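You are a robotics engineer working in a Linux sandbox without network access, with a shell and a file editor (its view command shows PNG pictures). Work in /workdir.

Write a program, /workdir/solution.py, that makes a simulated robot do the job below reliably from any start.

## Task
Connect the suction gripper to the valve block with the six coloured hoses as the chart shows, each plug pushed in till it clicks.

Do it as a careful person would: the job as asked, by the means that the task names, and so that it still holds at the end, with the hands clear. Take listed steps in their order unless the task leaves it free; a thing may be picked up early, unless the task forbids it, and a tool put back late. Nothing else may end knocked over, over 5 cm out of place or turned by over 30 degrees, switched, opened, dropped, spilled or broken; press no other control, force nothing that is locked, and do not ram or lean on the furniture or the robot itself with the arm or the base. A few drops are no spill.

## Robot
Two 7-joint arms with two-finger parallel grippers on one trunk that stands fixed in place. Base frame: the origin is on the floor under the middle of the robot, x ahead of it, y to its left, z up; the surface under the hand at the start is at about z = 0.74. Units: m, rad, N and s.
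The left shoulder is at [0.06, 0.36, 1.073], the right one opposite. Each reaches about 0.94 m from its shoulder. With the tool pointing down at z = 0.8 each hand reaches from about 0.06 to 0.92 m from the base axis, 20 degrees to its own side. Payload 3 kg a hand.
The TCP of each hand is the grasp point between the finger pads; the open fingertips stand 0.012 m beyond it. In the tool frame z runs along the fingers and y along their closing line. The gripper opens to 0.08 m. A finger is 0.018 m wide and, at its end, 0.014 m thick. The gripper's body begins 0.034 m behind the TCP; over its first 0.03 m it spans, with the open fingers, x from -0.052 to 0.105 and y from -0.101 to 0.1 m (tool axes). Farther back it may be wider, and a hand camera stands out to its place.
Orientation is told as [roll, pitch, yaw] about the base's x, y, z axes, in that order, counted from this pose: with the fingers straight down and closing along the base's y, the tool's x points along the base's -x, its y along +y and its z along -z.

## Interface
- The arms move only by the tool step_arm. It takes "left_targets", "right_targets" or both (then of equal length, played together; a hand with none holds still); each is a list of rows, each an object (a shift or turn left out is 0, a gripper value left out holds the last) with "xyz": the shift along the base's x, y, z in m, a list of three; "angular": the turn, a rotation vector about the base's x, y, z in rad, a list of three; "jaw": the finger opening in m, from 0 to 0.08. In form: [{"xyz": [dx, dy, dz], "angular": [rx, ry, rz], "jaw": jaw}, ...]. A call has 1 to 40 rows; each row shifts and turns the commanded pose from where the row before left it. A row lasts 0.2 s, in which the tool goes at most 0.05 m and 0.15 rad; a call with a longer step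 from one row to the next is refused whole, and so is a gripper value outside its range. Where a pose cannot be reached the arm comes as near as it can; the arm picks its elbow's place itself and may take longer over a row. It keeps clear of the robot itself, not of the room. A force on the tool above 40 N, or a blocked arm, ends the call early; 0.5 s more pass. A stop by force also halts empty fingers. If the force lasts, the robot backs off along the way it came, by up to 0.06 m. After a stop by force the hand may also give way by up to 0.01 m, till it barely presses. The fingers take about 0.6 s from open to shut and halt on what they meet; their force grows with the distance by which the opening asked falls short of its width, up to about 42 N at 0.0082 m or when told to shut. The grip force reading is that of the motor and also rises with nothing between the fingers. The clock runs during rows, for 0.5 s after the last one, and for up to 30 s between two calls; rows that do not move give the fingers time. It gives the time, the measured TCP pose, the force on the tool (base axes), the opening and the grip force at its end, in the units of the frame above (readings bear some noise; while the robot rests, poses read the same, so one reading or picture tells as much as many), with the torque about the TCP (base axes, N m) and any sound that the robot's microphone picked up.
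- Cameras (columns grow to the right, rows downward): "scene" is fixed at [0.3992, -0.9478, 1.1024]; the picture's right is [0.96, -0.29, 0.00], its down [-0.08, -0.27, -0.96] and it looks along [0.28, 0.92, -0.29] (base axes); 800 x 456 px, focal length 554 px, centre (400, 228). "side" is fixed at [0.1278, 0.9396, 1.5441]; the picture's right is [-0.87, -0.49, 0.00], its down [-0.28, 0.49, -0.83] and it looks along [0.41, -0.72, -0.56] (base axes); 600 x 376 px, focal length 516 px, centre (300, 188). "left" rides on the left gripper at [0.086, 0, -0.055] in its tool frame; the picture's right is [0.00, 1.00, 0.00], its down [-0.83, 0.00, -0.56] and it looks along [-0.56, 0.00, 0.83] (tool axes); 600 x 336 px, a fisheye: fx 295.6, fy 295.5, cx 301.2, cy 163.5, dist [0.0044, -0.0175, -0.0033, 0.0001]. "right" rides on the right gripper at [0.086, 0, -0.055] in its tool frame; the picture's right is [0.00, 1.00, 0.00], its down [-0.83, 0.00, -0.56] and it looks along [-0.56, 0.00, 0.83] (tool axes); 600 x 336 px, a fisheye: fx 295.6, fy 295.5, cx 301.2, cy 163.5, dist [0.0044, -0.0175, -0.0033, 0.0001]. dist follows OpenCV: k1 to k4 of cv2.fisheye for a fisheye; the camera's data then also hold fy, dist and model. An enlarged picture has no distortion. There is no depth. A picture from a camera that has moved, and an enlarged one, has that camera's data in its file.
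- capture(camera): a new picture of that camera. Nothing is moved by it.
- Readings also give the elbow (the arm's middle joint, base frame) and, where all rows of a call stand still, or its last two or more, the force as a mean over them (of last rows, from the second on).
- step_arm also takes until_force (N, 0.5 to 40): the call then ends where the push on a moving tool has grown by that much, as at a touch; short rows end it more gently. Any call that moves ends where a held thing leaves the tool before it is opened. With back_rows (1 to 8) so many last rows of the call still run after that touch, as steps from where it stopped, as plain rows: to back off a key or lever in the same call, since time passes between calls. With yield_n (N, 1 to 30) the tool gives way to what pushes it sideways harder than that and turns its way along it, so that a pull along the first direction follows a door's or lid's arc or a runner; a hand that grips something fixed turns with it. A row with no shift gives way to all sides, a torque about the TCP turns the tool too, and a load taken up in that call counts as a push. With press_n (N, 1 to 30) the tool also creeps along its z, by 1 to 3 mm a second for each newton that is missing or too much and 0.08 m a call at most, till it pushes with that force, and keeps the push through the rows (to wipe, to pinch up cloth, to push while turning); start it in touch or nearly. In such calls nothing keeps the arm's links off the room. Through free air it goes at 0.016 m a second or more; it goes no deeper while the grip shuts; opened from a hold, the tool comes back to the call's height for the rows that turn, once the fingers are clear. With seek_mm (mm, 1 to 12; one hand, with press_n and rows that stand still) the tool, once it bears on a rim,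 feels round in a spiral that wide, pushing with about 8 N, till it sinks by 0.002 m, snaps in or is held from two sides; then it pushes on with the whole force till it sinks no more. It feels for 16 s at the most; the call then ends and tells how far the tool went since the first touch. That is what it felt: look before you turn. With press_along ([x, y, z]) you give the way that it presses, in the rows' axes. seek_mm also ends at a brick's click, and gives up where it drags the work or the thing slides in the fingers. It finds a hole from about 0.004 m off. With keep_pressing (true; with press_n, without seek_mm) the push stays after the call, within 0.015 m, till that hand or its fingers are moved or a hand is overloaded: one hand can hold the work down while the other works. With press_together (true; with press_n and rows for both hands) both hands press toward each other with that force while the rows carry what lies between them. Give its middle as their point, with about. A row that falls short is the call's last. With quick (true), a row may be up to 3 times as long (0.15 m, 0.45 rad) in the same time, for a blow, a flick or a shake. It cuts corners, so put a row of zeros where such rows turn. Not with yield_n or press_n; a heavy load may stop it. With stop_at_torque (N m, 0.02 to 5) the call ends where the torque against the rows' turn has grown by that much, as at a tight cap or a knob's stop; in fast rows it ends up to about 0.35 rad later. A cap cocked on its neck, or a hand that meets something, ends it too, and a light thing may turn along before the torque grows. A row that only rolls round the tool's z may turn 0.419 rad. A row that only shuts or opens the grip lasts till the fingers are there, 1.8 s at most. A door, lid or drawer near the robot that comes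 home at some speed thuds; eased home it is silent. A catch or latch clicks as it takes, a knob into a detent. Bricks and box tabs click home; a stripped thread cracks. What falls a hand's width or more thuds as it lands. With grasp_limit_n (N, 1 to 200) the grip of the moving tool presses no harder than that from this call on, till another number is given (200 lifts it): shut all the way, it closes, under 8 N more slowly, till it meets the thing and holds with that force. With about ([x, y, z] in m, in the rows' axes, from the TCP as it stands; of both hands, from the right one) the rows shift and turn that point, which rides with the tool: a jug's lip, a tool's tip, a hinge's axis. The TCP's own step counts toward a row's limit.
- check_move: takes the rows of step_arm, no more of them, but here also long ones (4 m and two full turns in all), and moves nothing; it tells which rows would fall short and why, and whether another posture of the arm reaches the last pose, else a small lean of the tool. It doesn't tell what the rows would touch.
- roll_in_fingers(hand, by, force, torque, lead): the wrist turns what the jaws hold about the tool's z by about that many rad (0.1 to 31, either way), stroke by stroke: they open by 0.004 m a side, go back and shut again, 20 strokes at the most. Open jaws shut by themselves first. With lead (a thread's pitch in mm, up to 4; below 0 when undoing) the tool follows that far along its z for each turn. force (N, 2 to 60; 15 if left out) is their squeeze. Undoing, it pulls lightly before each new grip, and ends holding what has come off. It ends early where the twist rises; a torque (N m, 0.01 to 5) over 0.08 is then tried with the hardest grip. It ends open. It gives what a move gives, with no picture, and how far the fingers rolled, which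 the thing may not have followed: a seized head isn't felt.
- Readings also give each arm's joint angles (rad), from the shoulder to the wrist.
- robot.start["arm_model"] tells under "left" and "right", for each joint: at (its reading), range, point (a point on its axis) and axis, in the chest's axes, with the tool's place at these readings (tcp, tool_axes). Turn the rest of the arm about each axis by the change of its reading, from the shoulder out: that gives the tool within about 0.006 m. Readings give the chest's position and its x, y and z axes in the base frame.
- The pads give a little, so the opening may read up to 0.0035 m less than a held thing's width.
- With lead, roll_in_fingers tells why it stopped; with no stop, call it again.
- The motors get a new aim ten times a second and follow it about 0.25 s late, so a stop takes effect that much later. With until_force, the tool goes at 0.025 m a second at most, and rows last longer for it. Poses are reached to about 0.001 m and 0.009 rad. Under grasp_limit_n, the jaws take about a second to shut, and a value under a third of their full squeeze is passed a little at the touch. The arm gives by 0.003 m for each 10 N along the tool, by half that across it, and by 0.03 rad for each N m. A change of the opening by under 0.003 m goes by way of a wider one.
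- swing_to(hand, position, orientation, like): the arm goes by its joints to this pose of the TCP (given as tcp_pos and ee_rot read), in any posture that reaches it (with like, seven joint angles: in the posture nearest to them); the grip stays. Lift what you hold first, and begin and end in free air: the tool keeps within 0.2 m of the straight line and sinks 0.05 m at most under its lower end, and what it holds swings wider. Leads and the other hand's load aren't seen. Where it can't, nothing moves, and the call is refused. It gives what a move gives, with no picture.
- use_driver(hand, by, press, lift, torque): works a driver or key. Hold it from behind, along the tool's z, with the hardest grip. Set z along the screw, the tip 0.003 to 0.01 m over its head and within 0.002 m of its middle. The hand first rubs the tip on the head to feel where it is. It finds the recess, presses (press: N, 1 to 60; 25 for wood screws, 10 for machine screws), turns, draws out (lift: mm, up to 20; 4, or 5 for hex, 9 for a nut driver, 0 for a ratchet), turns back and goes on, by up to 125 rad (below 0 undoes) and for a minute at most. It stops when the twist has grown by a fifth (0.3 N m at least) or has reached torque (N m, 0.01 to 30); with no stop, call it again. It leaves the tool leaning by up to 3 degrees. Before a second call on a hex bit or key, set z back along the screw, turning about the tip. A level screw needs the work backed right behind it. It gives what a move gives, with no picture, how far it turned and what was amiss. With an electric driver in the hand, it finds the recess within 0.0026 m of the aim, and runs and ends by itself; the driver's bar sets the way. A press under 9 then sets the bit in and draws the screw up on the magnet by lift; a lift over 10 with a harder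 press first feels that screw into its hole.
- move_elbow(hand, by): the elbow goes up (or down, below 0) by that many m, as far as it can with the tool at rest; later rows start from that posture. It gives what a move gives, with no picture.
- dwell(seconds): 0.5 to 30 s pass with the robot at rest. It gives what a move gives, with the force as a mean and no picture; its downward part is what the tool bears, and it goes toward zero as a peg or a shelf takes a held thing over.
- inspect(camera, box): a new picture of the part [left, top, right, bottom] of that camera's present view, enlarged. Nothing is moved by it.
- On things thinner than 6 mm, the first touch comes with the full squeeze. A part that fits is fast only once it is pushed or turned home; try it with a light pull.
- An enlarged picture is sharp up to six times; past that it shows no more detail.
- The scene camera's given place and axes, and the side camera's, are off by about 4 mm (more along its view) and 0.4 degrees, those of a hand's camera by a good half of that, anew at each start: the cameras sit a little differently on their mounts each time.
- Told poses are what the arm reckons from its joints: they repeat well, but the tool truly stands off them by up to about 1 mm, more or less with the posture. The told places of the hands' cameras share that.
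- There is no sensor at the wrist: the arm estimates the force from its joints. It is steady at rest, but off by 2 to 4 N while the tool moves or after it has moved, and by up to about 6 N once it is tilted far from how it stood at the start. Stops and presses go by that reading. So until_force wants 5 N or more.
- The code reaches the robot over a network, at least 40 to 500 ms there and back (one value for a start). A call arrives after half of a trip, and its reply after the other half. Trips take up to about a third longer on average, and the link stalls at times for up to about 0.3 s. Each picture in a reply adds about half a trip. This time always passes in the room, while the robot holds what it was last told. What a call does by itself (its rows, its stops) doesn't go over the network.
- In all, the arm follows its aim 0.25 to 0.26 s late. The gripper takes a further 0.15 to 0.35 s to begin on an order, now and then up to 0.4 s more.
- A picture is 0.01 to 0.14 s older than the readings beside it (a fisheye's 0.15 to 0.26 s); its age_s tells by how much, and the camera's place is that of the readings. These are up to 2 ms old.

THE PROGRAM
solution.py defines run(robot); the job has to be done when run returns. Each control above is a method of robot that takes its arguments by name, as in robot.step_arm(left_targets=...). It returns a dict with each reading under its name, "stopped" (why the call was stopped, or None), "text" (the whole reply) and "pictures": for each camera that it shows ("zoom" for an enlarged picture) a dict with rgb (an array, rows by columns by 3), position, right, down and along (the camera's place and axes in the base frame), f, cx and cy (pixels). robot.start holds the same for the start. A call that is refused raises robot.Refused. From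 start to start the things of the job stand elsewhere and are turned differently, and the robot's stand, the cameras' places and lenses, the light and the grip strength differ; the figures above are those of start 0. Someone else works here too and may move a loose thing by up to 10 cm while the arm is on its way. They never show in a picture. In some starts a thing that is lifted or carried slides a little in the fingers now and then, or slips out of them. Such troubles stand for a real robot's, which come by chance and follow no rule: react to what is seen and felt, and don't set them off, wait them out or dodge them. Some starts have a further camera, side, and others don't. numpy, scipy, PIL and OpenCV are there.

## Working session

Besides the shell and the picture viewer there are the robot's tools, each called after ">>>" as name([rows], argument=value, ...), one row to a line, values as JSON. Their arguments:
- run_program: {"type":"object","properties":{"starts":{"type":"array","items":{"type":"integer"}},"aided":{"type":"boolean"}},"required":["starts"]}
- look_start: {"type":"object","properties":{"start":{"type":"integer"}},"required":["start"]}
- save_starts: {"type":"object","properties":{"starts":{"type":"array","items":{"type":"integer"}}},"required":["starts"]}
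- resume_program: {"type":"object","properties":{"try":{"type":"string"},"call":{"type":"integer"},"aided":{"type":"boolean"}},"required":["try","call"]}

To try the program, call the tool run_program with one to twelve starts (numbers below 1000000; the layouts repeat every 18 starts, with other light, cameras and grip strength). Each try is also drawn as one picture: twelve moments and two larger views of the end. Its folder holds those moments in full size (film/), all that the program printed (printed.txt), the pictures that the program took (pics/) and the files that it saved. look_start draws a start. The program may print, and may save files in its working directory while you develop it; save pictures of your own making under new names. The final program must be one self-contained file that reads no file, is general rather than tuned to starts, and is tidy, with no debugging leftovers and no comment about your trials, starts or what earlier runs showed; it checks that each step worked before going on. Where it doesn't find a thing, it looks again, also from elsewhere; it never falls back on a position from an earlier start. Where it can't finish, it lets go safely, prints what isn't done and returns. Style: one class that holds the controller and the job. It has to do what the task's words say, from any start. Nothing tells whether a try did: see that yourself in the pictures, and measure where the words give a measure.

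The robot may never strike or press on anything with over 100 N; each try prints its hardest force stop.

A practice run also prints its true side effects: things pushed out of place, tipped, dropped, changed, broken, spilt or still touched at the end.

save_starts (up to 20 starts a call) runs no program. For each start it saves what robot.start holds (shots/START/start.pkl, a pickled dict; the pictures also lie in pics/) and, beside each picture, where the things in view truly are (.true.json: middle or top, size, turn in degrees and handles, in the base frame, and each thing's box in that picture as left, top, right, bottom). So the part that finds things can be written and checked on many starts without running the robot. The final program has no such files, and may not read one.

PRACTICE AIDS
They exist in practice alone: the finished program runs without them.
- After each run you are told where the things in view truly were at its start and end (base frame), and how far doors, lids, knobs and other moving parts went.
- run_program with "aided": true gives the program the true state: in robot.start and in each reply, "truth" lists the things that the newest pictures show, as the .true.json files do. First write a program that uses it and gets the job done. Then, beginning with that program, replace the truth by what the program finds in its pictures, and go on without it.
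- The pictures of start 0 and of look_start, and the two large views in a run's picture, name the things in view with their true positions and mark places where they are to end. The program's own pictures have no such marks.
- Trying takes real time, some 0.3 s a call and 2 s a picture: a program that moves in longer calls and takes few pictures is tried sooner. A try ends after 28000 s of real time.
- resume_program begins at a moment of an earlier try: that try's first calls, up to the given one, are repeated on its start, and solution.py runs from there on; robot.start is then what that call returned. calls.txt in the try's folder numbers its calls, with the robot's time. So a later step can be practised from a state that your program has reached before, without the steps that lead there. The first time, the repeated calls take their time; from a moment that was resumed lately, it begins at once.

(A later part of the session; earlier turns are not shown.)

```bash
cd /workdir && ls && wc -l src/* && cat src/a_geom.py && cat build.sh
```

```text
__pycache__
build.sh
dev.py
fitchart.py
fitports.py
hl
montage.py
offline.py
pics
pushes.py
runs
shots
solution.py
src
start0
tplan.py
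tvis.py
tvis2.py
v
xlib.py
  183 src/a_geom.py
  418 src/b_vision.py
  165 src/c_plan.py
  446 src/d_job.py
   73 src/z_dev.py
 1285 total
"""Connects the suction gripper to the valve block with six hoses, as the chart shows.

The hand cameras find the ports, read the chart and map the hoses. Each hose is taken by its
plugs, one in each hand, and each plug is pushed in till it clicks. A plug that the hand cannot
get at is first carried by its hose to a free place on the table.

A pose is [x, y, z, yaw, tilt]. At yaw 0 the hand camera looks along the base's x, and tilt
leans the hand back toward its camera.
"""
import functools
import itertools
from types import SimpleNamespace as Record

import cv2
import numpy as np
from scipy import ndimage
from scipy.optimize import linear_sum_assignment, minimize
from scipy.spatial import cKDTree
from scipy.spatial.transform import Rotation

HANDS = ("left", "right")
SIDE = {"left": 1.0, "right": -1.0}
OTHER = {"left": "right", "right": "left"}
HUES = {"red": 1.0, "orange": 22.0, "yellow": 53.0, "green": 133.0, "blue": 220.0}
COLOURS = (*HUES, "black")
LETTERS = "ABCDEF"

# Sizes of the work, in m.
TABLE = 0.74
PLUG_RADIUS = 0.007
PLUG_HALF = 0.0235
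HOSE_RADIUS = 0.0025
HOSE_LENGTH = 0.58
PORT_HEIGHT = 0.035
PORT_PITCH = 0.038
RING_RADIUS = 0.0075
SEATED = 0.0155  # from a port's ring to the middle of a plug that has clicked home
CHART_SIZE = (0.42, 0.297)
CHART_LEAN = np.radians(30)
BAR_LENGTH, BAR_PITCH, BAR_WIDTH, LOWEST_BAR, LETTER_COLUMN = 0.233, 0.0304, 0.021, 0.065, 0.142

# Sizes of the robot, in m.
FINGERTIP, FINGER_HALF_WIDTH, FINGER_THICKNESS = 0.012, 0.009, 0.014
WRIST_BACK, WRIST_ASIDE, WRIST_REACH = 0.207, 0.088, 0.711
PAD_SPACING = 0.092  # between the middles of the open pads
PAD_MIDDLE = np.array([0.0, 0.0392, 0.0966])  # where a true hand camera sees them, in its axes
CAMERA_AXES = np.array([[0.0, 1.0, 0.0], [-0.83, 0.0, -0.56], [-0.56, 0.0, 0.83]])  # in the tool frame
TOOL_DOWN = np.diag([-1.0, 1.0, -1.0])

GRIP_BACK = 0.008  # a plug is gripped this far behind its middle
HOVER = 0.06  # the last look before a grip is taken from this far above it
STANDOFF = 0.02  # a plug is pushed in from this far before its seat
TRAVEL_HEIGHT = TABLE + 0.15
SURVEY_HEIGHT = TABLE + 0.295
UP = np.array([0.0, 0.0, 1.0])


# ---------------------------------------------------------------------------- geometry

def unit(angle):
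    """The direction in the table's plane that has this angle to the base's x."""
    return np.stack([np.cos(angle), np.sin(angle)], -1)


def ahead(angle):
    """The same as unit, with a z."""
    return np.array([np.cos(angle), np.sin(angle), 0.0])


def bearing(vector):
    return np.arctan2(vector[..., 1], vector[..., 0])


def wrap(angle, middle=0.0):
    """The same angle, within half a turn of middle."""
    return (angle - middle + np.pi) % (2 * np.pi) - np.pi + middle


def make_pose(place, yaw=0.0, tilt=0.0):
    return np.array([*place, yaw, tilt], float)


def shifted(pose, by):
    return pose + np.array([*by, 0.0, 0.0])


def at_height(pose, z):
    return shifted(pose, UP * (z - pose[2]))


def tool_axes(pose):
    return Rotation.from_euler("ZY", pose[..., 3:] * [1, -1]).as_matrix() @ TOOL_DOWN


def lattice(*spans, step=0.012):
    """Points that fill a box, given as a (low, high) span for each axis."""
    ticks = [np.linspace(low, high, int(np.ceil(abs(high - low) / step)) + 1) for low, high in spans]
    return np.stack(np.meshgrid(*ticks, indexing="ij"), -1).reshape(-1, len(spans))


@functools.lru_cache
def hand_parts(jaw):
    """The two fingers, the body, the camera and the wrist, each as points in the tool frame."""
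    finger = np.vstack([lattice((-0.009, 0.009), (0.0, FINGER_THICKNESS), (-0.008, FINGERTIP)),
                        lattice((-0.011, 0.011), (0.0, 0.026), (-0.034, -0.034))]) + [0, jaw / 2, 0]
    body = np.vstack([lattice((-0.022, 0.022), (-0.102, 0.102), (-0.034, -0.034)),
                      lattice((-0.031, 0.031), (-0.103, 0.103), (-0.1, -0.06), step=0.03)])
    camera = lattice((0.072, 0.105), (-0.02, 0.02), (-0.085, -0.048), step=0.02)
    wrist = lattice((-0.05, 0.05), (-0.05, 0.05), (-0.26, -0.12), step=0.1)
    return [finger, finger * [1, -1, 1], body, camera, wrist]


def carried(pose, points):
    """Where points of the tool frame lie with the tool at this pose."""
    return pose[:3] + points @ tool_axes(pose).T


def hand_points(pose, jaw=0.03):
    return carried(pose, np.vstack(hand_parts(round(jaw, 3))))


def hands_apart(poses):
    """Whether the left hand lies wholly to the left of the right one."""
    return len(poses) < 2 or hand_points(poses["left"])[:, 1].min() > hand_points(poses["right"])[:, 1].max() + 0.04


def make_box(origin, axes, *spans):
    """A solid that covers the given spans along the rows of axes, counted from origin."""
    low, high = np.array(spans, float).T
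    return Record(middle=origin + (low + high) / 2 @ axes, axes=axes, half=(high - low) / 2)


def box_corners(box):
    return box.middle + np.array(list(itertools.product((-1, 1), repeat=3))) * box.half @ box.axes


def gap_to(points, boxes):
    """The least distance from the points to any of the boxes; below 0 inside one."""
    return min((np.abs((points - box.middle) @ box.axes.T) - box.half).max(-1).min() for box in boxes)


def level_axes(yaw):
    """Rows: ahead, to the left, up."""
    return np.array([ahead(yaw), ahead(yaw + np.pi / 2), UP])


def port_places(row):
    """The six ports of a row that has its middle at [x, y, yaw], from left to right."""
    return [row[0], row[1], TABLE + PORT_HEIGHT] + np.outer(PORT_PITCH * (2.5 - np.arange(6)), ahead(row[2] + np.pi / 2))


def block_solids(row):
    """The body of a block, the valves or cups on top of it, and its feet."""
    foot, axes = np.array([row[0], row[1], TABLE]), level_axes(row[2])
    return [make_box(foot, axes, (0.0, 0.075), (-0.127, 0.127), (0.0, 0.071)),
            make_box(foot, axes, (0.022, 0.075), (-0.113, 0.113), (0.0, 0.103)),
            make_box(foot, axes, (0.02, 0.06), (-0.147, 0.147), (0.0, 0.012))]


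def chart_points(chart, across, up):
    """Points on the face of a chart that stands at [x, y, yaw]; across runs to its right."""
    x, y, yaw = np.moveaxis(np.asarray(chart), -1, 0)[..., None]
    back = up * np.sin(CHART_LEAN)
    return np.stack(np.broadcast_arrays(x + across * np.sin(yaw) + back * np.cos(yaw),
                                        y - across * np.cos(yaw) + back * np.sin(yaw),
                                        TABLE + up * np.cos(CHART_LEAN)), -1)


def chart_solid(chart):
    foot, right, top = chart_points(chart, np.array([0.0, 1.0, 0.0]), np.array([0.0, 0.0, 1.0]))
    axes = np.array([right - foot, top - foot, np.cross(top - foot, right - foot)])
    return make_box(foot, axes, (-CHART_SIZE[0] / 2, CHART_SIZE[0] / 2), (0.0, CHART_SIZE[1]), (0.0, 0.02))


def polish(score, guess, scale):
    """The values near guess with the highest score; scale is the size of the first steps."""
    size = len(guess)
    found = minimize(lambda step: -score(guess + step * scale), np.zeros(size), method="Nelder-Mead",
                     options={"initial_simplex": np.vstack([np.zeros(size), np.eye(size)]),
                              "xatol": 0.03, "fatol": 1e-4, "maxfev": 70 * size})
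    return guess + found.x * scale, -found.fun


#!/bin/bash
cd /workdir; cat src/a_geom.py src/b_vision.py src/c_plan.py src/d_job.py > solution.py
[ "$1" = dev ] && cat src/z_dev.py >> solution.py
python -m pyflakes solution.py 2>/dev/null || python -m py_compile solution.py
```

```bash
cd /workdir && cat src/b_vision.py
```

```text
# ---------------------------------------------------------------------------- pictures

def camera_axes(picture):
    return np.array([picture["right"], picture["down"], picture["along"]])


def lens_scale(picture, angle):
    """The distance from a fisheye picture's centre, in focal lengths, of a ray at this angle."""
    return angle * np.polyval([*picture["dist"][::-1], 1.0], np.minimum(angle, 1.3) ** 2)


def project(picture, points):
    """The pixels (column, row) at which a picture shows these points."""
    local = (points - picture["position"]) @ camera_axes(picture).T
    if picture.get("model") == "fisheye":
        radius = np.hypot(local[..., 0], local[..., 1]) + 1e-9
        scale = lens_scale(picture, np.arctan2(radius, local[..., 2])) / radius
    else:
        scale = 1 / np.maximum(local[..., 2], 1e-3)
    focal = [picture["f"], picture.get("fy", picture["f"])]
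    return (local[..., :2] * scale[..., None] * focal + [picture["cx"], picture["cy"]]).astype(np.float32)


def pixel_ray(picture, pixel):
    """The ray through a pixel of a fisheye picture, in the camera's axes."""
    offset = (np.asarray(pixel) - [picture["cx"], picture["cy"]]) / [picture["f"], picture["fy"]]
    angles = np.linspace(0, 1.2, 400)
    angle = np.interp(np.linalg.norm(offset), lens_scale(picture, angles), angles)
    return np.array([*(np.sin(angle) * offset / np.linalg.norm(offset)), np.cos(angle)])


def sample(image, pixels):
    return ndimage.map_coordinates(image, [pixels[..., 1], pixels[..., 0]], order=1)


def blur(image, sigma):
    return cv2.GaussianBlur(image.astype(np.float32), (0, 0), sigma)


def disc(radius):
    return cv2.getStructuringElement(cv2.MORPH_ELLIPSE, (2 * int(round(radius)) + 1,) * 2)


def ramp(value, zero, one):
    return np.clip((value - zero) / (one - zero), 0, 1).astype(np.float32)


def balanced(picture):
    """The picture with the colour of its bright ground, table or paper, taken as white."""
    rgb = picture["rgb"].astype(np.float32)
    pixels = rgb[::3, ::3].reshape(-1, 3)
    level = pixels.min(1)
    low, high = np.percentile(level, [65, 95])
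    return rgb / np.maximum(np.median(pixels[(level >= low) & (level <= high)], 0), 1.0)


def colour_layers(image, light=1.0):
    """How much each pixel of a balanced image looks like each hose colour, and like brass."""
    hue, saturation, value = cv2.split(cv2.cvtColor(np.maximum(image, 0), cv2.COLOR_RGB2HSV))
    chroma = saturation * value / light
    vivid = ramp(chroma, 0.12, 0.24) * ramp(saturation, 0.22, 0.42)

    def near(middle, width):
        return ramp(np.abs((hue - middle + 180) % 360 - 180), width + 2.5, width - 2.5)

    widths = {"red": 10.5, "orange": 9.5, "yellow": 7.5, "green": 35.0, "blue": 30.0}
    layers = {colour: vivid * near(HUES[colour], widths[colour]) for colour in HUES}
    layers["black"] = ramp(value / light, 0.62, 0.45) * ramp(chroma, 0.2, 0.12)
    layers["brass"] = ramp(chroma, 0.08, 0.2) * ramp(saturation, 0.18, 0.35) * near(42.0, 11.0)
    return layers


def camera_error(pictures):
    """How far a hand camera truly sits from its told place, in its own axes.

    The open finger pads are the only things that stay dark in all of its pictures."""
    brightest = blur(np.max([balanced(picture).mean(2) for picture in pictures], 0), 1.0)
    picture, rays, areas = pictures[0], [], []
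    for sign in (-1, 1):
        pad = PAD_MIDDLE + [sign * PAD_SPACING / 2, 0, 0]
        column, row = project(picture, picture["position"] + pad @ camera_axes(picture)).astype(int)
        left, top = column - 45, row - 50
        window = brightest[top:row + 50, left:column + 45]
        dark = (window < np.percentile(window, 10) + 0.2).astype(np.uint8)
        count, _, stats, middles = cv2.connectedComponentsWithStats(
            cv2.morphologyEx(dark, cv2.MORPH_OPEN, disc(2)))
        if count < 2:
            return np.zeros(3)
        largest = 1 + np.argmax(stats[1:, cv2.CC_STAT_AREA])
        areas.append(stats[largest, cv2.CC_STAT_AREA])
        rays.append(pixel_ray(picture, middles[largest] + [left, top]))
    error = PAD_MIDDLE - (rays[0] + rays[1]) / 2 * PAD_SPACING / (rays[1][0] - rays[0][0])
    return error if max(areas) < 1.2 * min(areas) and np.abs(error).max() < 0.01 else np.zeros(3)


# ---------------------------------------------------------------------------- ports and chart

def ring_points(places, yaw, radius):
    turn = np.linspace(0, 2 * np.pi, 14, endpoint=False)[:, None]
    return places[..., None, :] + radius * (np.cos(turn) * ahead(yaw + np.pi / 2) + np.sin(turn) * UP)


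def ring_scores(picture, brass, places, yaw):
    """How well the picture shows a port's brass ring at each of these places."""
    inner, ring, outer = (sample(brass, project(picture, ring_points(places, yaw, radius))).mean(-1)
                          for radius in (0.002, RING_RADIUS, 0.0135))
    return ring - 0.5 * inner - outer


def brass_of(picture):
    return blur(colour_layers(balanced(picture))["brass"], 0.7)


def spot_ports(picture, x_span, y_span):
    """The likeliest row of ports in an area."""
    step = 0.002
    xs, ys = np.arange(*x_span, step), np.arange(y_span[0] - 0.11, y_span[1] + 0.11, step)
    grid = np.stack(np.broadcast_arrays(xs[:, None], ys, TABLE + PORT_HEIGHT), -1)
    rings = np.maximum(ring_scores(picture, brass_of(picture), grid, 0.0), 0) ** 0.7
    yaws = np.arange(-0.3, 0.31, 0.03)
    totals = np.array([sum(np.roll(rings, -offset, (0, 1))
                           for offset in np.round(port_places([0, 0, yaw])[:, :2] / step).astype(int)) for yaw in yaws])
    k, i, j = np.unravel_index(totals.argmax(), totals.shape)
    return np.array([xs[i], ys[j], yaws[k]])


def fit_ports(picture, row):
    """The row of ports that best fits a close picture, and the score of its faintest ring."""
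    brass = brass_of(picture)

    def scores(row):
        return ring_scores(picture, brass, port_places(row), row[2])

    guesses = row + lattice((-0.01, 0.01), (-0.008, 0.008), (0.0, 0.0), step=0.002)
    row = max(guesses, key=lambda row: scores(row).mean())
    row, _ = polish(lambda row: scores(row).mean(), row, np.array([0.001, 0.001, 0.01]))
    return row, scores(row).min()


def port_colours(picture, row, out):
    """How much of each colour a picture shows so far out from each port of a row."""
    layers = colour_layers(balanced(picture))
    spots = lattice((-out - 0.002, -out + 0.002), (-0.002, 0.002), (0.006, 0.006), step=0.002) @ level_axes(row[2])
    pixels = project(picture, port_places(row)[:, None] + spots)
    return {colour: sample(layers[colour], pixels).mean(1) for colour in COLOURS}


def block_shade(picture, row):
    """The brightness of a block's face between its ports."""
    ports = port_places(row)
    return float(np.median(sample(balanced(picture).mean(2), project(picture, (ports[1:] + ports[:-1]) / 2))))


BAR_HEIGHTS = LOWEST_BAR + BAR_PITCH * np.arange(5, -1, -1)


def find_chart(picture, x_span, y_span):
    """The chart's place [x, y, yaw], the colours of its bars from the top down, and how sure they are."""
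    layers = colour_layers(balanced(picture))
    layers = [blur(layers[colour], 1.0) for colour in COLOURS]
    painted = np.max(layers, 0)
    along = np.array([-0.108, -0.085, -0.06, 0.06, 0.085, 0.108])
    rim = BAR_WIDTH / 2 - 0.003
    bars = [a.ravel() for a in np.broadcast_arrays(along, BAR_HEIGHTS[:, None] + rim * np.array([1, -1] * 3))]
    gaps = [a.ravel() for a in np.broadcast_arrays(along[::5], np.r_[BAR_HEIGHTS + BAR_PITCH / 2, 0.045][:, None])]
    ends = [a.ravel() for a in np.broadcast_arrays((BAR_LENGTH / 2 + 0.007) * np.array([-1, 1]), BAR_HEIGHTS[:, None])]

    def matches(chart):
        pixels = project(picture, chart_points(chart, *bars))
        return np.stack([sample(layer, pixels).reshape(*pixels.shape[:-2], 6, 6).mean(-1) for layer in layers], -1)

    def score(chart):
        match = matches(chart)
        blank = sum(sample(painted, project(picture, chart_points(chart, *part))).mean(-1) for part in (gaps, ends))
        return match.max(-1).mean(-1) + match.max(-2).mean(-1) - 0.6 * blank

    guesses = lattice(x_span, np.array(y_span) / 3, (-0.05, 0.05), step=0.007) * [1, 3, 14]
    starts = guesses[np.argsort(-score(guesses))[:4]]
    chart, _ = max((polish(score, start, np.array([0.004, 0.01, 0.04])) for start in starts), key=lambda fit: fit[1])
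    match = matches(chart)
    rows, columns = linear_sum_assignment(-match)
    return chart, [COLOURS[k] for k in columns], np.sort(match[rows, columns])[1]


def letter_shapes():
    """The capitals A to F, 36 px high."""
    def arc(x, y, rx, ry, first, last):
        return [(x + rx * np.cos(a), y + ry * np.sin(a)) for a in np.radians(np.linspace(first, last, 12))]

    strokes = {
        "A": [[(-13, 15), (0, -15), (13, 15)], [(-9, 6), (9, 6)]],
        "B": [[(-11, 15), (-11, -15), *arc(2, -8, 8, 7, -90, 90), (-11, -1), *arc(3, 7, 9, 8, -90, 90), (-11, 15)]],
        "C": [arc(1, 0, 13, 15, 35, 325)],
        "D": [[(-11, 15), (-11, -15), *arc(-1, 0, 13, 15, -90, 90), (-11, 15)]],
        "E": [[(11, -15), (-10, -15), (-10, 15), (11, 15)], [(-10, 0), (9, 0)]],
        "F": [[(11, -15), (-9, -15), (-9, 15)], [(-9, 1), (10, 1)]]}
    shapes = []
    for letter in LETTERS:
        ink = np.zeros((46, 46), np.uint8)
        cv2.polylines(ink, [np.int32(np.round(line)) + 23 for line in strokes[letter]], False, 1, 5)
        shapes.append(blur(ink, 2.0))
    return shapes


def read_letters(picture, chart):
    """The number of the letter beside each bar, and by how much this reading beats the next best."""
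    grey = balanced(picture).mean(2)
    across, up = np.meshgrid(np.arange(-56, 57) * 0.00061, np.arange(38, -35, -1) * 0.00061)
    match = np.zeros((6, 6))
    for k, height in enumerate(BAR_HEIGHTS):
        points = chart_points(chart, LETTER_COLUMN + across.ravel(), height + up.ravel())
        cell = blur(-sample(grey, project(picture, points)).reshape(across.shape), 1.0)
        match[k] = [cv2.matchTemplate(cell, shape, cv2.TM_CCOEFF_NORMED).max() for shape in letter_shapes()]
    orders = np.array(list(itertools.permutations(range(6))))
    totals = match[np.arange(6), orders].sum(1)
    best, second = np.argsort(-totals)[:2]
    legible = np.sort(match[np.arange(6), orders[best]])[1] > 0.55
    return list(orders[best]), (totals[best] - totals[second]) * legible


# ---------------------------------------------------------------------------- hoses

def hidden_pixels(picture, outlines):
    """The pixels that lie outside the lens or behind one of the convex things outlined by points."""
    hidden = np.ones(picture["rgb"].shape[:2], np.uint8)
    cv2.circle(hidden, (int(picture["cx"]), int(picture["cy"])), int(picture["f"]), 0, -1)
    for points in outlines:
        points = (points[:, None] + np.linspace(0, 1, 5)[:, None, None, None] * (points - points[:, None])
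                  ).reshape(-1, 3) if len(points) <= 8 else points
        offsets = points - picture["position"]
        points = points[offsets @ picture["along"] > 0.3 * np.linalg.norm(offsets, axis=1)]
        if len(points) > 2:
            cv2.fillConvexPoly(hidden, cv2.convexHull(np.int32(project(picture, points))), 1)
    hidden[[0, -1]] = hidden[:, [0, -1]] = 1
    return cv2.dilate(hidden, disc(2))


def table_outline(bright, step):
    """The part of a map that is table: the hull of its largest bright patch."""
    patches = cv2.morphologyEx(cv2.morphologyEx(bright.astype(np.uint8), cv2.MORPH_CLOSE, disc(0.005 / step)),
                               cv2.MORPH_OPEN, disc(0.008 / step))
    table = np.zeros_like(patches)
    outlines, _ = cv2.findContours(patches, cv2.RETR_EXTERNAL, cv2.CHAIN_APPROX_SIMPLE)
    if outlines:
        cv2.fillConvexPoly(table, cv2.convexHull(max(outlines, key=cv2.contourArea)), 1)
    return table > 0


def top_view(pictures, x_span, y_span, step, outlines, height=TABLE + PLUG_RADIUS):
    """A map of a level plane, each part taken from the nearest camera that sees it."""
    xs, ys = np.arange(*x_span, step), np.arange(*y_span, step)
    grid = np.stack(np.broadcast_arrays(xs[:, None], ys, height), -1)
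    image, nearest = np.ones(grid.shape, np.float32), np.full(grid.shape[:2], np.inf)
    for picture in pictures:
        pixels = project(picture, grid)
        hidden = cv2.remap(hidden_pixels(picture, outlines + picture["hands"]), pixels, None, cv2.INTER_NEAREST,
                           borderValue=1)
        distance = np.where(hidden, np.inf, np.linalg.norm(grid - picture["position"], axis=-1))
        closer = distance < nearest
        image[closer] = cv2.remap(balanced(picture), pixels, None, cv2.INTER_CUBIC)[closer]
        nearest = np.minimum(nearest, distance)
    seen = np.isfinite(nearest)
    square = np.ones((int(0.033 / step) | 1,) * 2, np.uint8)
    ground = cv2.morphologyEx(blur(image.min(2), 0.002 / step) * seen, cv2.MORPH_CLOSE, square)
    layers = colour_layers(image, np.maximum(blur(ground, 0.004 / step), 0.5))
    table = table_outline(seen & (image.max(2) > 0.55), step)
    bright = ramp(image.max(2), 0.5, 0.7)
    for name, layer in layers.items():
        layer *= np.where(table, 1.0, 0.0 if name == "black" else bright)
    return Record(origin=np.array([xs[0], ys[0]]), step=step, image=image, seen=seen, table=table, layers=layers,
                  things=np.max(list(layers.values()), 0))


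def look_up(view, layer, places):
    """The values of one of a map's layers at these places."""
    return sample(layer, ((places - view.origin) / view.step)[..., ::-1])


def local_points(middles, headings, offsets):
    """Points at offsets (ahead, to the left) from each middle."""
    headings = np.asarray(headings)[..., None]
    return (np.asarray(middles)[..., None, :] + offsets[:, :1] * unit(headings)
            + offsets[:, 1:] * unit(headings + np.pi / 2))


def both_sides(offsets):
    return np.vstack([offsets, offsets * [1, -1]])


# The looks of a plug: (offsets from its middle, weight of its colour there, weight of brass there).
PLUG_PATTERN = (
    (both_sides(lattice((-0.017, 0.002), (0.003, 0.0055), step=0.004)), 1.0, 0.0),
    (both_sides(lattice((-0.022, 0.006), (0.0095, 0.012), step=0.005)), -0.5, 0.0),
    (both_sides(lattice((-0.032, -0.027), (0.006, 0.006), step=0.003)), -0.15, 0.0),
    (both_sides(lattice((0.009, 0.012), (0.001, 0.005), step=0.004)), -0.2, 0.2),
    (lattice((0.015, 0.023), (-0.001, 0.001), step=0.003), -0.2, 0.25),
    (lattice((0.033, 0.045), (-0.004, 0.004), step=0.004), -0.3, -0.1),
    (lattice((-0.042, -0.022), (0.0, 0.0), step=0.004), 0.25, 0.0))


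def find_plugs(view, colour):
    """The plugs of one colour in a map, the clearest first."""
    own, brass = (blur(view.layers[name], 0.001 / view.step) for name in (colour, "brass"))
    offsets = np.vstack([part for part, _, _ in PLUG_PATTERN])
    weights = np.vstack([np.tile([a, b], (len(part), 1)) / len(part) for part, a, b in PLUG_PATTERN])

    def score(plug):
        places = local_points(plug[..., :2], plug[..., 2], offsets)
        return look_up(view, own, places) @ weights[:, 0] + look_up(view, brass, places) @ weights[:, 1]

    bulk = blur(own, 0.004 / view.step)
    peaks = np.argwhere((bulk > 0.5) & (bulk == cv2.dilate(bulk, np.ones((int(0.016 / view.step) | 1,) * 2))))
    trials = np.array([(*(shift * unit(heading)), heading) for heading in np.radians(np.arange(-180, 180, 10))
                       for shift in (0.0, 0.004, 0.008, 0.012, 0.016)])
    plugs = []
    for peak in sorted(peaks, key=lambda peak: -bulk[tuple(peak)])[:14]:
        guesses = trials + [*(view.origin + peak * view.step), 0]
        scores = score(guesses)
        if scores.max() > 0.55:
            plug, clarity = polish(score, guesses[scores.argmax()], np.array([0.002, 0.002, 0.08]))
            plugs.append(Record(middle=plug[:2], heading=wrap(plug[2]), clarity=clarity))
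    kept = []
    for plug in sorted(plugs, key=lambda plug: -plug.clarity):
        if plug.clarity > 0.8 and all(np.linalg.norm(plug.middle - k.middle) > 0.035 for k in kept):
            kept.append(plug)
    return kept


TRACE_STEP = 0.006


def smooth(course):
    padded = np.pad(course, ((4, 4), (0, 0)), "reflect", reflect_type="odd")
    return ndimage.gaussian_filter1d(padded, 1.2, axis=0)[4:-4]


def trace_hose(view, colour, start, heading, length):
    """Follows a hose from one of its ends, also under other hoses; gives points TRACE_STEP apart."""
    own = blur(view.layers[colour], 0.0018 / view.step)
    unknown = np.maximum(blur(view.things, 0.002 / view.step), ~view.seen)
    gain = 1.5 * own + 0.55 * np.minimum(1.5 * unknown, 1) * (1 - own)
    turns = np.radians([-22, -13, -6, 0, 6, 13, 22])
    paths, headings, totals = np.array([[start]]), np.array([heading]), np.zeros(1)
    for _ in range(int(length / TRACE_STEP)):
        parents = np.repeat(np.arange(len(paths)), len(turns))
        headings = (headings[:, None] + turns).ravel()
        places = paths[parents, -1] + TRACE_STEP * unit(headings)
        gains = look_up(view, gain, places)
        if paths.shape[1] > 8:
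            gains[np.abs(paths[parents, :-6] - places[:, None]).max(2).min(1) < 0.008] = -0.3
        totals = totals[parents] + gains - 2.5 * np.tile(turns, len(paths)) ** 2
        order = np.argsort(-totals)
        cells = np.round(np.column_stack([places / 0.003, headings / 0.2]))[order] @ [1, 1e3, 1e6]
        keep = order[np.sort(np.unique(cells, return_index=True)[1])[:120]]
        paths = np.concatenate([paths[parents[keep]], places[keep, None]], 1)
        headings, totals = headings[keep], totals[keep]
    return smooth(paths[0])


def support(view, colour, course):
    """The share of a course that shows the hose, of as much as is in sight."""
    own = look_up(view, cv2.dilate(view.layers[colour], disc(0.002 / view.step)), course)
    return own.sum() / (look_up(view, view.seen.astype(np.float32), course).sum() + 3)


def hose_end(view, colour, plug, length=HOSE_LENGTH):
    """A plug with the course of its hose."""
    course = trace_hose(view, colour, plug.middle - PLUG_HALF * unit(plug.heading), plug.heading + np.pi, length)
    return Record(colour=colour, plug=plug, course=course, slack=PLUG_HALF, place=plug.middle,
                  trust=plug.clarity + support(view, colour, course[:35]))


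def far_end(colour, course):
    """The end that a hose with this course has, when its plug cannot be made out."""
    return Record(colour=colour, plug=None, course=course[::-1], slack=PLUG_HALF, place=course[-1], trust=0.0)


def find_ends(view, colour):
    """The ends of one hose that a map shows, the clearest first."""
    ends = [hose_end(view, colour, plug) for plug in find_plugs(view, colour)[:4]]
    return sorted((end for end in ends if end.trust > 1.6), key=lambda end: -end.trust)[:2]


def stretch_near(view, colour, place, heading, slack):
    """The stretch of hose near a place where it heads for a plug that is slack away, or None."""
    offsets = lattice((-0.012, 0.012), (0.0, 0.0), step=0.004)
    shifts = lattice((0.024, 0.024), (-0.035, 0.035), step=0.001)
    starts = local_points(place, heading, shifts)
    turns = np.linspace(-0.6, 0.6, 9)[:, None]
    own = look_up(view, blur(view.layers[colour], 0.0012 / view.step), local_points(starts, heading + turns, offsets))
    scores = own.mean(-1) - 3 * np.abs(shifts[:, 1])
    turn, start = np.unravel_index(scores.argmax(), scores.shape)
    if scores.max() < 0.35:
        return None
    course = trace_hose(view, colour, starts[start], heading + turns[turn, 0] + np.pi, 0.06)
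    return Record(colour=colour, plug=None, course=course, slack=slack - 0.024, place=place, trust=0.0)


def lying_on(view, end):
    """The colours of the hoses that lie on top of this one."""
    course = ndimage.zoom(end.course, (4, 1), order=1)
    hidden = course[look_up(view, view.layers[end.colour], course) < 0.3]
    return {colour for colour in COLOURS if colour != end.colour
            and (look_up(view, view.layers[colour], hidden) > 0.7).any()}


def side_room(view, middles, headings, radius):
    """The free room to the left and to the right of a hose or plug, where the fingers would go."""
    across = np.arange(0.001 + 2.5 * view.step, 0.031, 0.001)
    rooms = []
    for side in (1, -1):
        offsets = np.stack(np.meshgrid(np.linspace(-0.011, 0.011, 12), side * (radius + across)), -1)
        things = look_up(view, view.things, local_points(middles, headings, offsets.reshape(-1, 2)))
        blocked = things.reshape(len(middles), len(across), -1).max(-1) > 0.55
        rooms.append(np.where(blocked, across, across[-1]).min(1))
    return np.transpose(rooms)
```

```bash
cd /workdir && cat src/c_plan.py
```

```text
# ---------------------------------------------------------------------------- grips

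def within_reach(site, hand, pose):
    axis = tool_axes(pose)[:, 2]
    arm = pose[:3] - WRIST_BACK * axis - site.shoulders[hand]
    along = arm @ axis
    aside = np.linalg.norm(arm - along * axis) - WRIST_ASIDE
    turn = np.degrees(SIDE[hand] * (pose[3] - bearing(arm)))
    return np.hypot(along, aside) < WRIST_REACH and -195 < turn < 125


def possible(site, hand, pose, jaw=0.03, margin=0.004):
    """Whether a hand reaches a pose and keeps clear of the blocks and the chart there."""
    return within_reach(site, hand, pose) and gap_to(hand_points(pose, jaw), site.solids) > margin


def drawn_in(site, hand, pose, most=0.3):
    """The pose, brought as much nearer to the robot as is needed for it to be possible."""
    nearer = [shifted(pose, [-back, 0, 0]) for back in np.arange(0, most, 0.01)]
    return next((pose for pose in nearer if possible(site, hand, pose, margin=0.01)), nearer[-1])


def touching_height(tilt):
    """The height of the TCP when the fingertips touch the table."""
    return TABLE + FINGERTIP * np.cos(tilt) + FINGER_HALF_WIDTH * abs(np.sin(tilt))


def seat_pose(site, hand, colour, pose):
    """Where a hand stands when the plug that it took from the table at this pose has clicked home."""
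    row = site.rows[hand]
    port = port_places(row)[site.ports[hand][colour]]
    return make_pose(port - (SEATED + GRIP_BACK) * ahead(row[2]) + UP * (pose[2] - TABLE - PLUG_RADIUS), row[2], pose[4])


def ready_pose(site, hand, colour, place, heading, jaw=0.03, margin=0.004):
    """A pose that takes a plug at this place so that it can be pushed in as it is held, or None."""
    yaw = wrap(heading, SIDE[hand] * np.pi / 2)
    for tilt in (0.26, 0.38, 0.15):
        pose = make_pose([*place, touching_height(tilt) + 0.0008], yaw, tilt)
        if possible(site, hand, pose, jaw, margin) and possible(site, hand, seat_pose(site, hand, colour, pose), margin=0):
            return pose
    return None


def carrying_poses(site, hand, place, heading, jaw):
    """The poses that take a hose at this place, with the camera on either side."""
    for yaw in wrap(heading, SIDE[hand] * np.pi / 2) - SIDE[hand] * np.array([0.0, np.pi]):
        poses = (make_pose([*place, touching_height(tilt)], yaw, tilt) for tilt in (0.0, 0.2, -0.2))
        yield from itertools.islice((pose for pose in poses if possible(site, hand, pose, jaw)), 1)


def grip_sites(view, end):
    """The places on one end of a hose where there is room for the fingers, each with its cost."""
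    ahead_of = -np.gradient(end.course, axis=0)
    slacks = end.slack + TRACE_STEP * np.arange(len(end.course))
    usable = (slacks > PLUG_HALF + 0.014) & (slacks < 0.4)
    groups = [(end.course[usable], bearing(ahead_of)[usable], slacks[usable], HOSE_RADIUS)]
    if end.plug:
        place = end.plug.middle - GRIP_BACK * unit(end.plug.heading)
        groups.append((place[None], np.array([end.plug.heading]), [GRIP_BACK], PLUG_RADIUS))
    own = cv2.dilate(view.layers[end.colour], disc(0.0015 / view.step))
    for places, headings, slacks, radius in (group for group in groups if len(group[0])):
        shown = look_up(view, own, local_points(places, headings, lattice((-0.007, 0.007), (0, 0), step=0.004))).min(1)
        on_table = look_up(view, view.table.astype(np.float32),
                           local_points(places, headings, lattice((-0.015, 0.015), (-0.012, 0.012), step=0.03))).min(1)
        spares = side_room(view, places, headings, radius) + 1.5 * view.step - FINGER_THICKNESS
        for k in np.flatnonzero((shown > 0.45) & (on_table > 0.5) & (spares.min(1) > -0.006)):
            gaps = np.clip(spares[k] / 2, 0.0022, 0.006)
            tight = 0.6 * ramp(spares[k], 0.007, 0.002).max() + 4.0 * ramp(spares[k], 0.002, -0.004).max()
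            yield Record(place=places[k] + (gaps[0] - gaps[1]) / 2 * unit(headings[k] + np.pi / 2), heading=headings[k],
                         jaw=2 * radius + gaps.sum(), radius=radius, slack=slacks[k], cost=tight + 4 * slacks[k])


def find_grips(site, hand, view, end):
    """The ways in which a hand can take one end of a hose, the best first.

    slack is the length of hose from the fingers to the plug's middle, and heading the way to it.
    With a ready grip the plug can be pushed in; any other only serves to lay the plug elsewhere."""
    grips = []
    for spot in grip_sites(view, end):
        ready = ready_pose(site, hand, end.colour, spot.place, spot.heading, spot.jaw) if spot.radius == PLUG_RADIUS else None
        for pose in [ready] if ready is not None else carrying_poses(site, hand, spot.place, spot.heading, spot.jaw):
            grip = Record(**vars(spot), colour=end.colour, pose=pose, ready=ready is not None)
            grip.cost += (0.0 if grip.ready else 1.0 + abs(pose[4])) + 1.5 * sum(
                colour == end.colour and np.linalg.norm(place - spot.place) < 0.02 for colour, place in site.misses)
            grips.append(grip)
    return sorted(grips, key=lambda grip: grip.cost)


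NO_GRIP = 4.0


def choose_grips(site, view, ends, busy):
    """The best grips on these ends, by hand, beside the busy hands' poses; and what they cost."""
    choices = [[(hand, grip) for grip in find_grips(site, hand, view, end)[:60:2]] + [(hand, None)]
               for hand, end in ends.items()]

    def cost(pairs):
        return sum(grip.cost if grip else NO_GRIP for _, grip in pairs)

    for pairs in sorted(itertools.product(*choices), key=cost):
        grips = {hand: grip for hand, grip in pairs if grip}
        spanned = sum(grip.slack for grip in grips.values())
        if spanned < HOSE_LENGTH - 0.26 * (len(grips) - 1) and hands_apart({**busy, **{h: g.pose for h, g in grips.items()}}):
            return grips, cost(pairs)
    return {}, 2 * NO_GRIP


def free_spots(site, hand, view, grip):
    """Places and headings for a plug that is to be taken anew, the roomiest and handiest first."""
    others = np.max([layer for name, layer in view.layers.items() if name not in (grip.colour, "brass")], 0)
    taken = cv2.morphologyEx((others > 0.55).astype(np.uint8), cv2.MORPH_OPEN, np.ones((2, 2), np.uint8)) > 0
    room, inland = (ndimage.distance_transform_edt(free) * view.step for free in (~taken & view.seen, view.table))
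    places = lattice((site.face - 0.24, site.face + 0.02), (site.middle - 0.62, site.middle + 0.62), step=0.02)
    need = 0.035 + 0.12 * grip.slack
    spots = []
    for turn in np.radians([90, 65, 115, 35, 0]):
        heading = SIDE[hand] * turn
        along = local_points(places, heading, lattice((-0.04, 0.02), (0, 0), step=0.02))
        outward = SIDE[hand] * (places[:, 1] - site.middle)
        scores = (3 * np.minimum(look_up(view, room, along).min(1) / need, 1) - 0.3 * abs(turn - np.pi / 2)
                  - np.abs(outward - 0.46) - 2 * np.abs(places[:, 0] - site.face + 0.14))
        inside = (look_up(view, inland, along).min(1) > need + 0.015) & (outward > 0)
        spots += [(score, place, heading) for score, place in zip(scores[inside], places[inside])]
    return [spot[1:] for spot in sorted(spots, key=lambda spot: -spot[0])]


def laying_path(hand, grip, place, heading):
    """Waypoints that let a plug down at a place and lay its hose straight behind it, up to the fingers."""
    yaw = grip.pose[3] + heading - wrap(grip.heading, SIDE[hand] * np.pi / 2)
    back = -ahead(heading) * grip.slack
    foot = np.array([*place, grip.pose[2]])
    arc = [foot + back * np.cos(angle) + UP * (grip.slack * np.sin(angle) + 0.02) for angle in (0.9, 0.6, 0.3, 0.0)]
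    top = [*arc[0][:2], max(TRAVEL_HEIGHT, TABLE + min(grip.slack + 0.04, 0.32))]
    return [make_pose(point, yaw, grip.pose[4]) for point in [top, *arc]]


def following_path(site, hand, grip, path, span):
    """Waypoints for a hand that holds the same hose, span along it from the hand that goes by path."""
    side = SIDE[hand]
    yaw = grip.pose[3] + side * np.pi / 2 - wrap(grip.heading, side * np.pi / 2)
    x = np.clip(path[-1][0], site.face - 0.2, site.face - 0.14)
    places = [[x, pose[1] + side * max(0.85 * span, 0.29), max(pose[2], TABLE + 0.08)] for pose in path]
    return [drawn_in(site, hand, make_pose(place, yaw, grip.pose[4]), 0.12) for place in places]


def plan_laying(site, hand, view, held, anchored):
    """The paths by which a hand lays its plug at a free place where it can take it anew, or None."""
    grip, other = held[hand], OTHER[hand]
    rest = HOSE_LENGTH + 2 * PLUG_HALF - grip.slack
    tether = port_places(site.rows[other])[site.ports[other][grip.colour]] if anchored else None
    for place, heading in free_spots(site, hand, view, grip):
        paths = {hand: laying_path(hand, grip, place, heading)}
        if anchored and max(np.linalg.norm(pose[:3] - tether) for pose in paths[hand]) > rest - 0.1:
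            continue
        if ready_pose(site, hand, grip.colour, place, heading, margin=0.012 + 0.08 * grip.slack) is None:
            continue
        if held[other]:
            paths[other] = following_path(site, other, held[other], paths[hand], rest - held[other].slack)
        if (all(possible(site, name, pose) for name, path in paths.items() for pose in path)
                and hands_apart({name: path[-1] for name, path in paths.items()})):
            return paths
    return None
```

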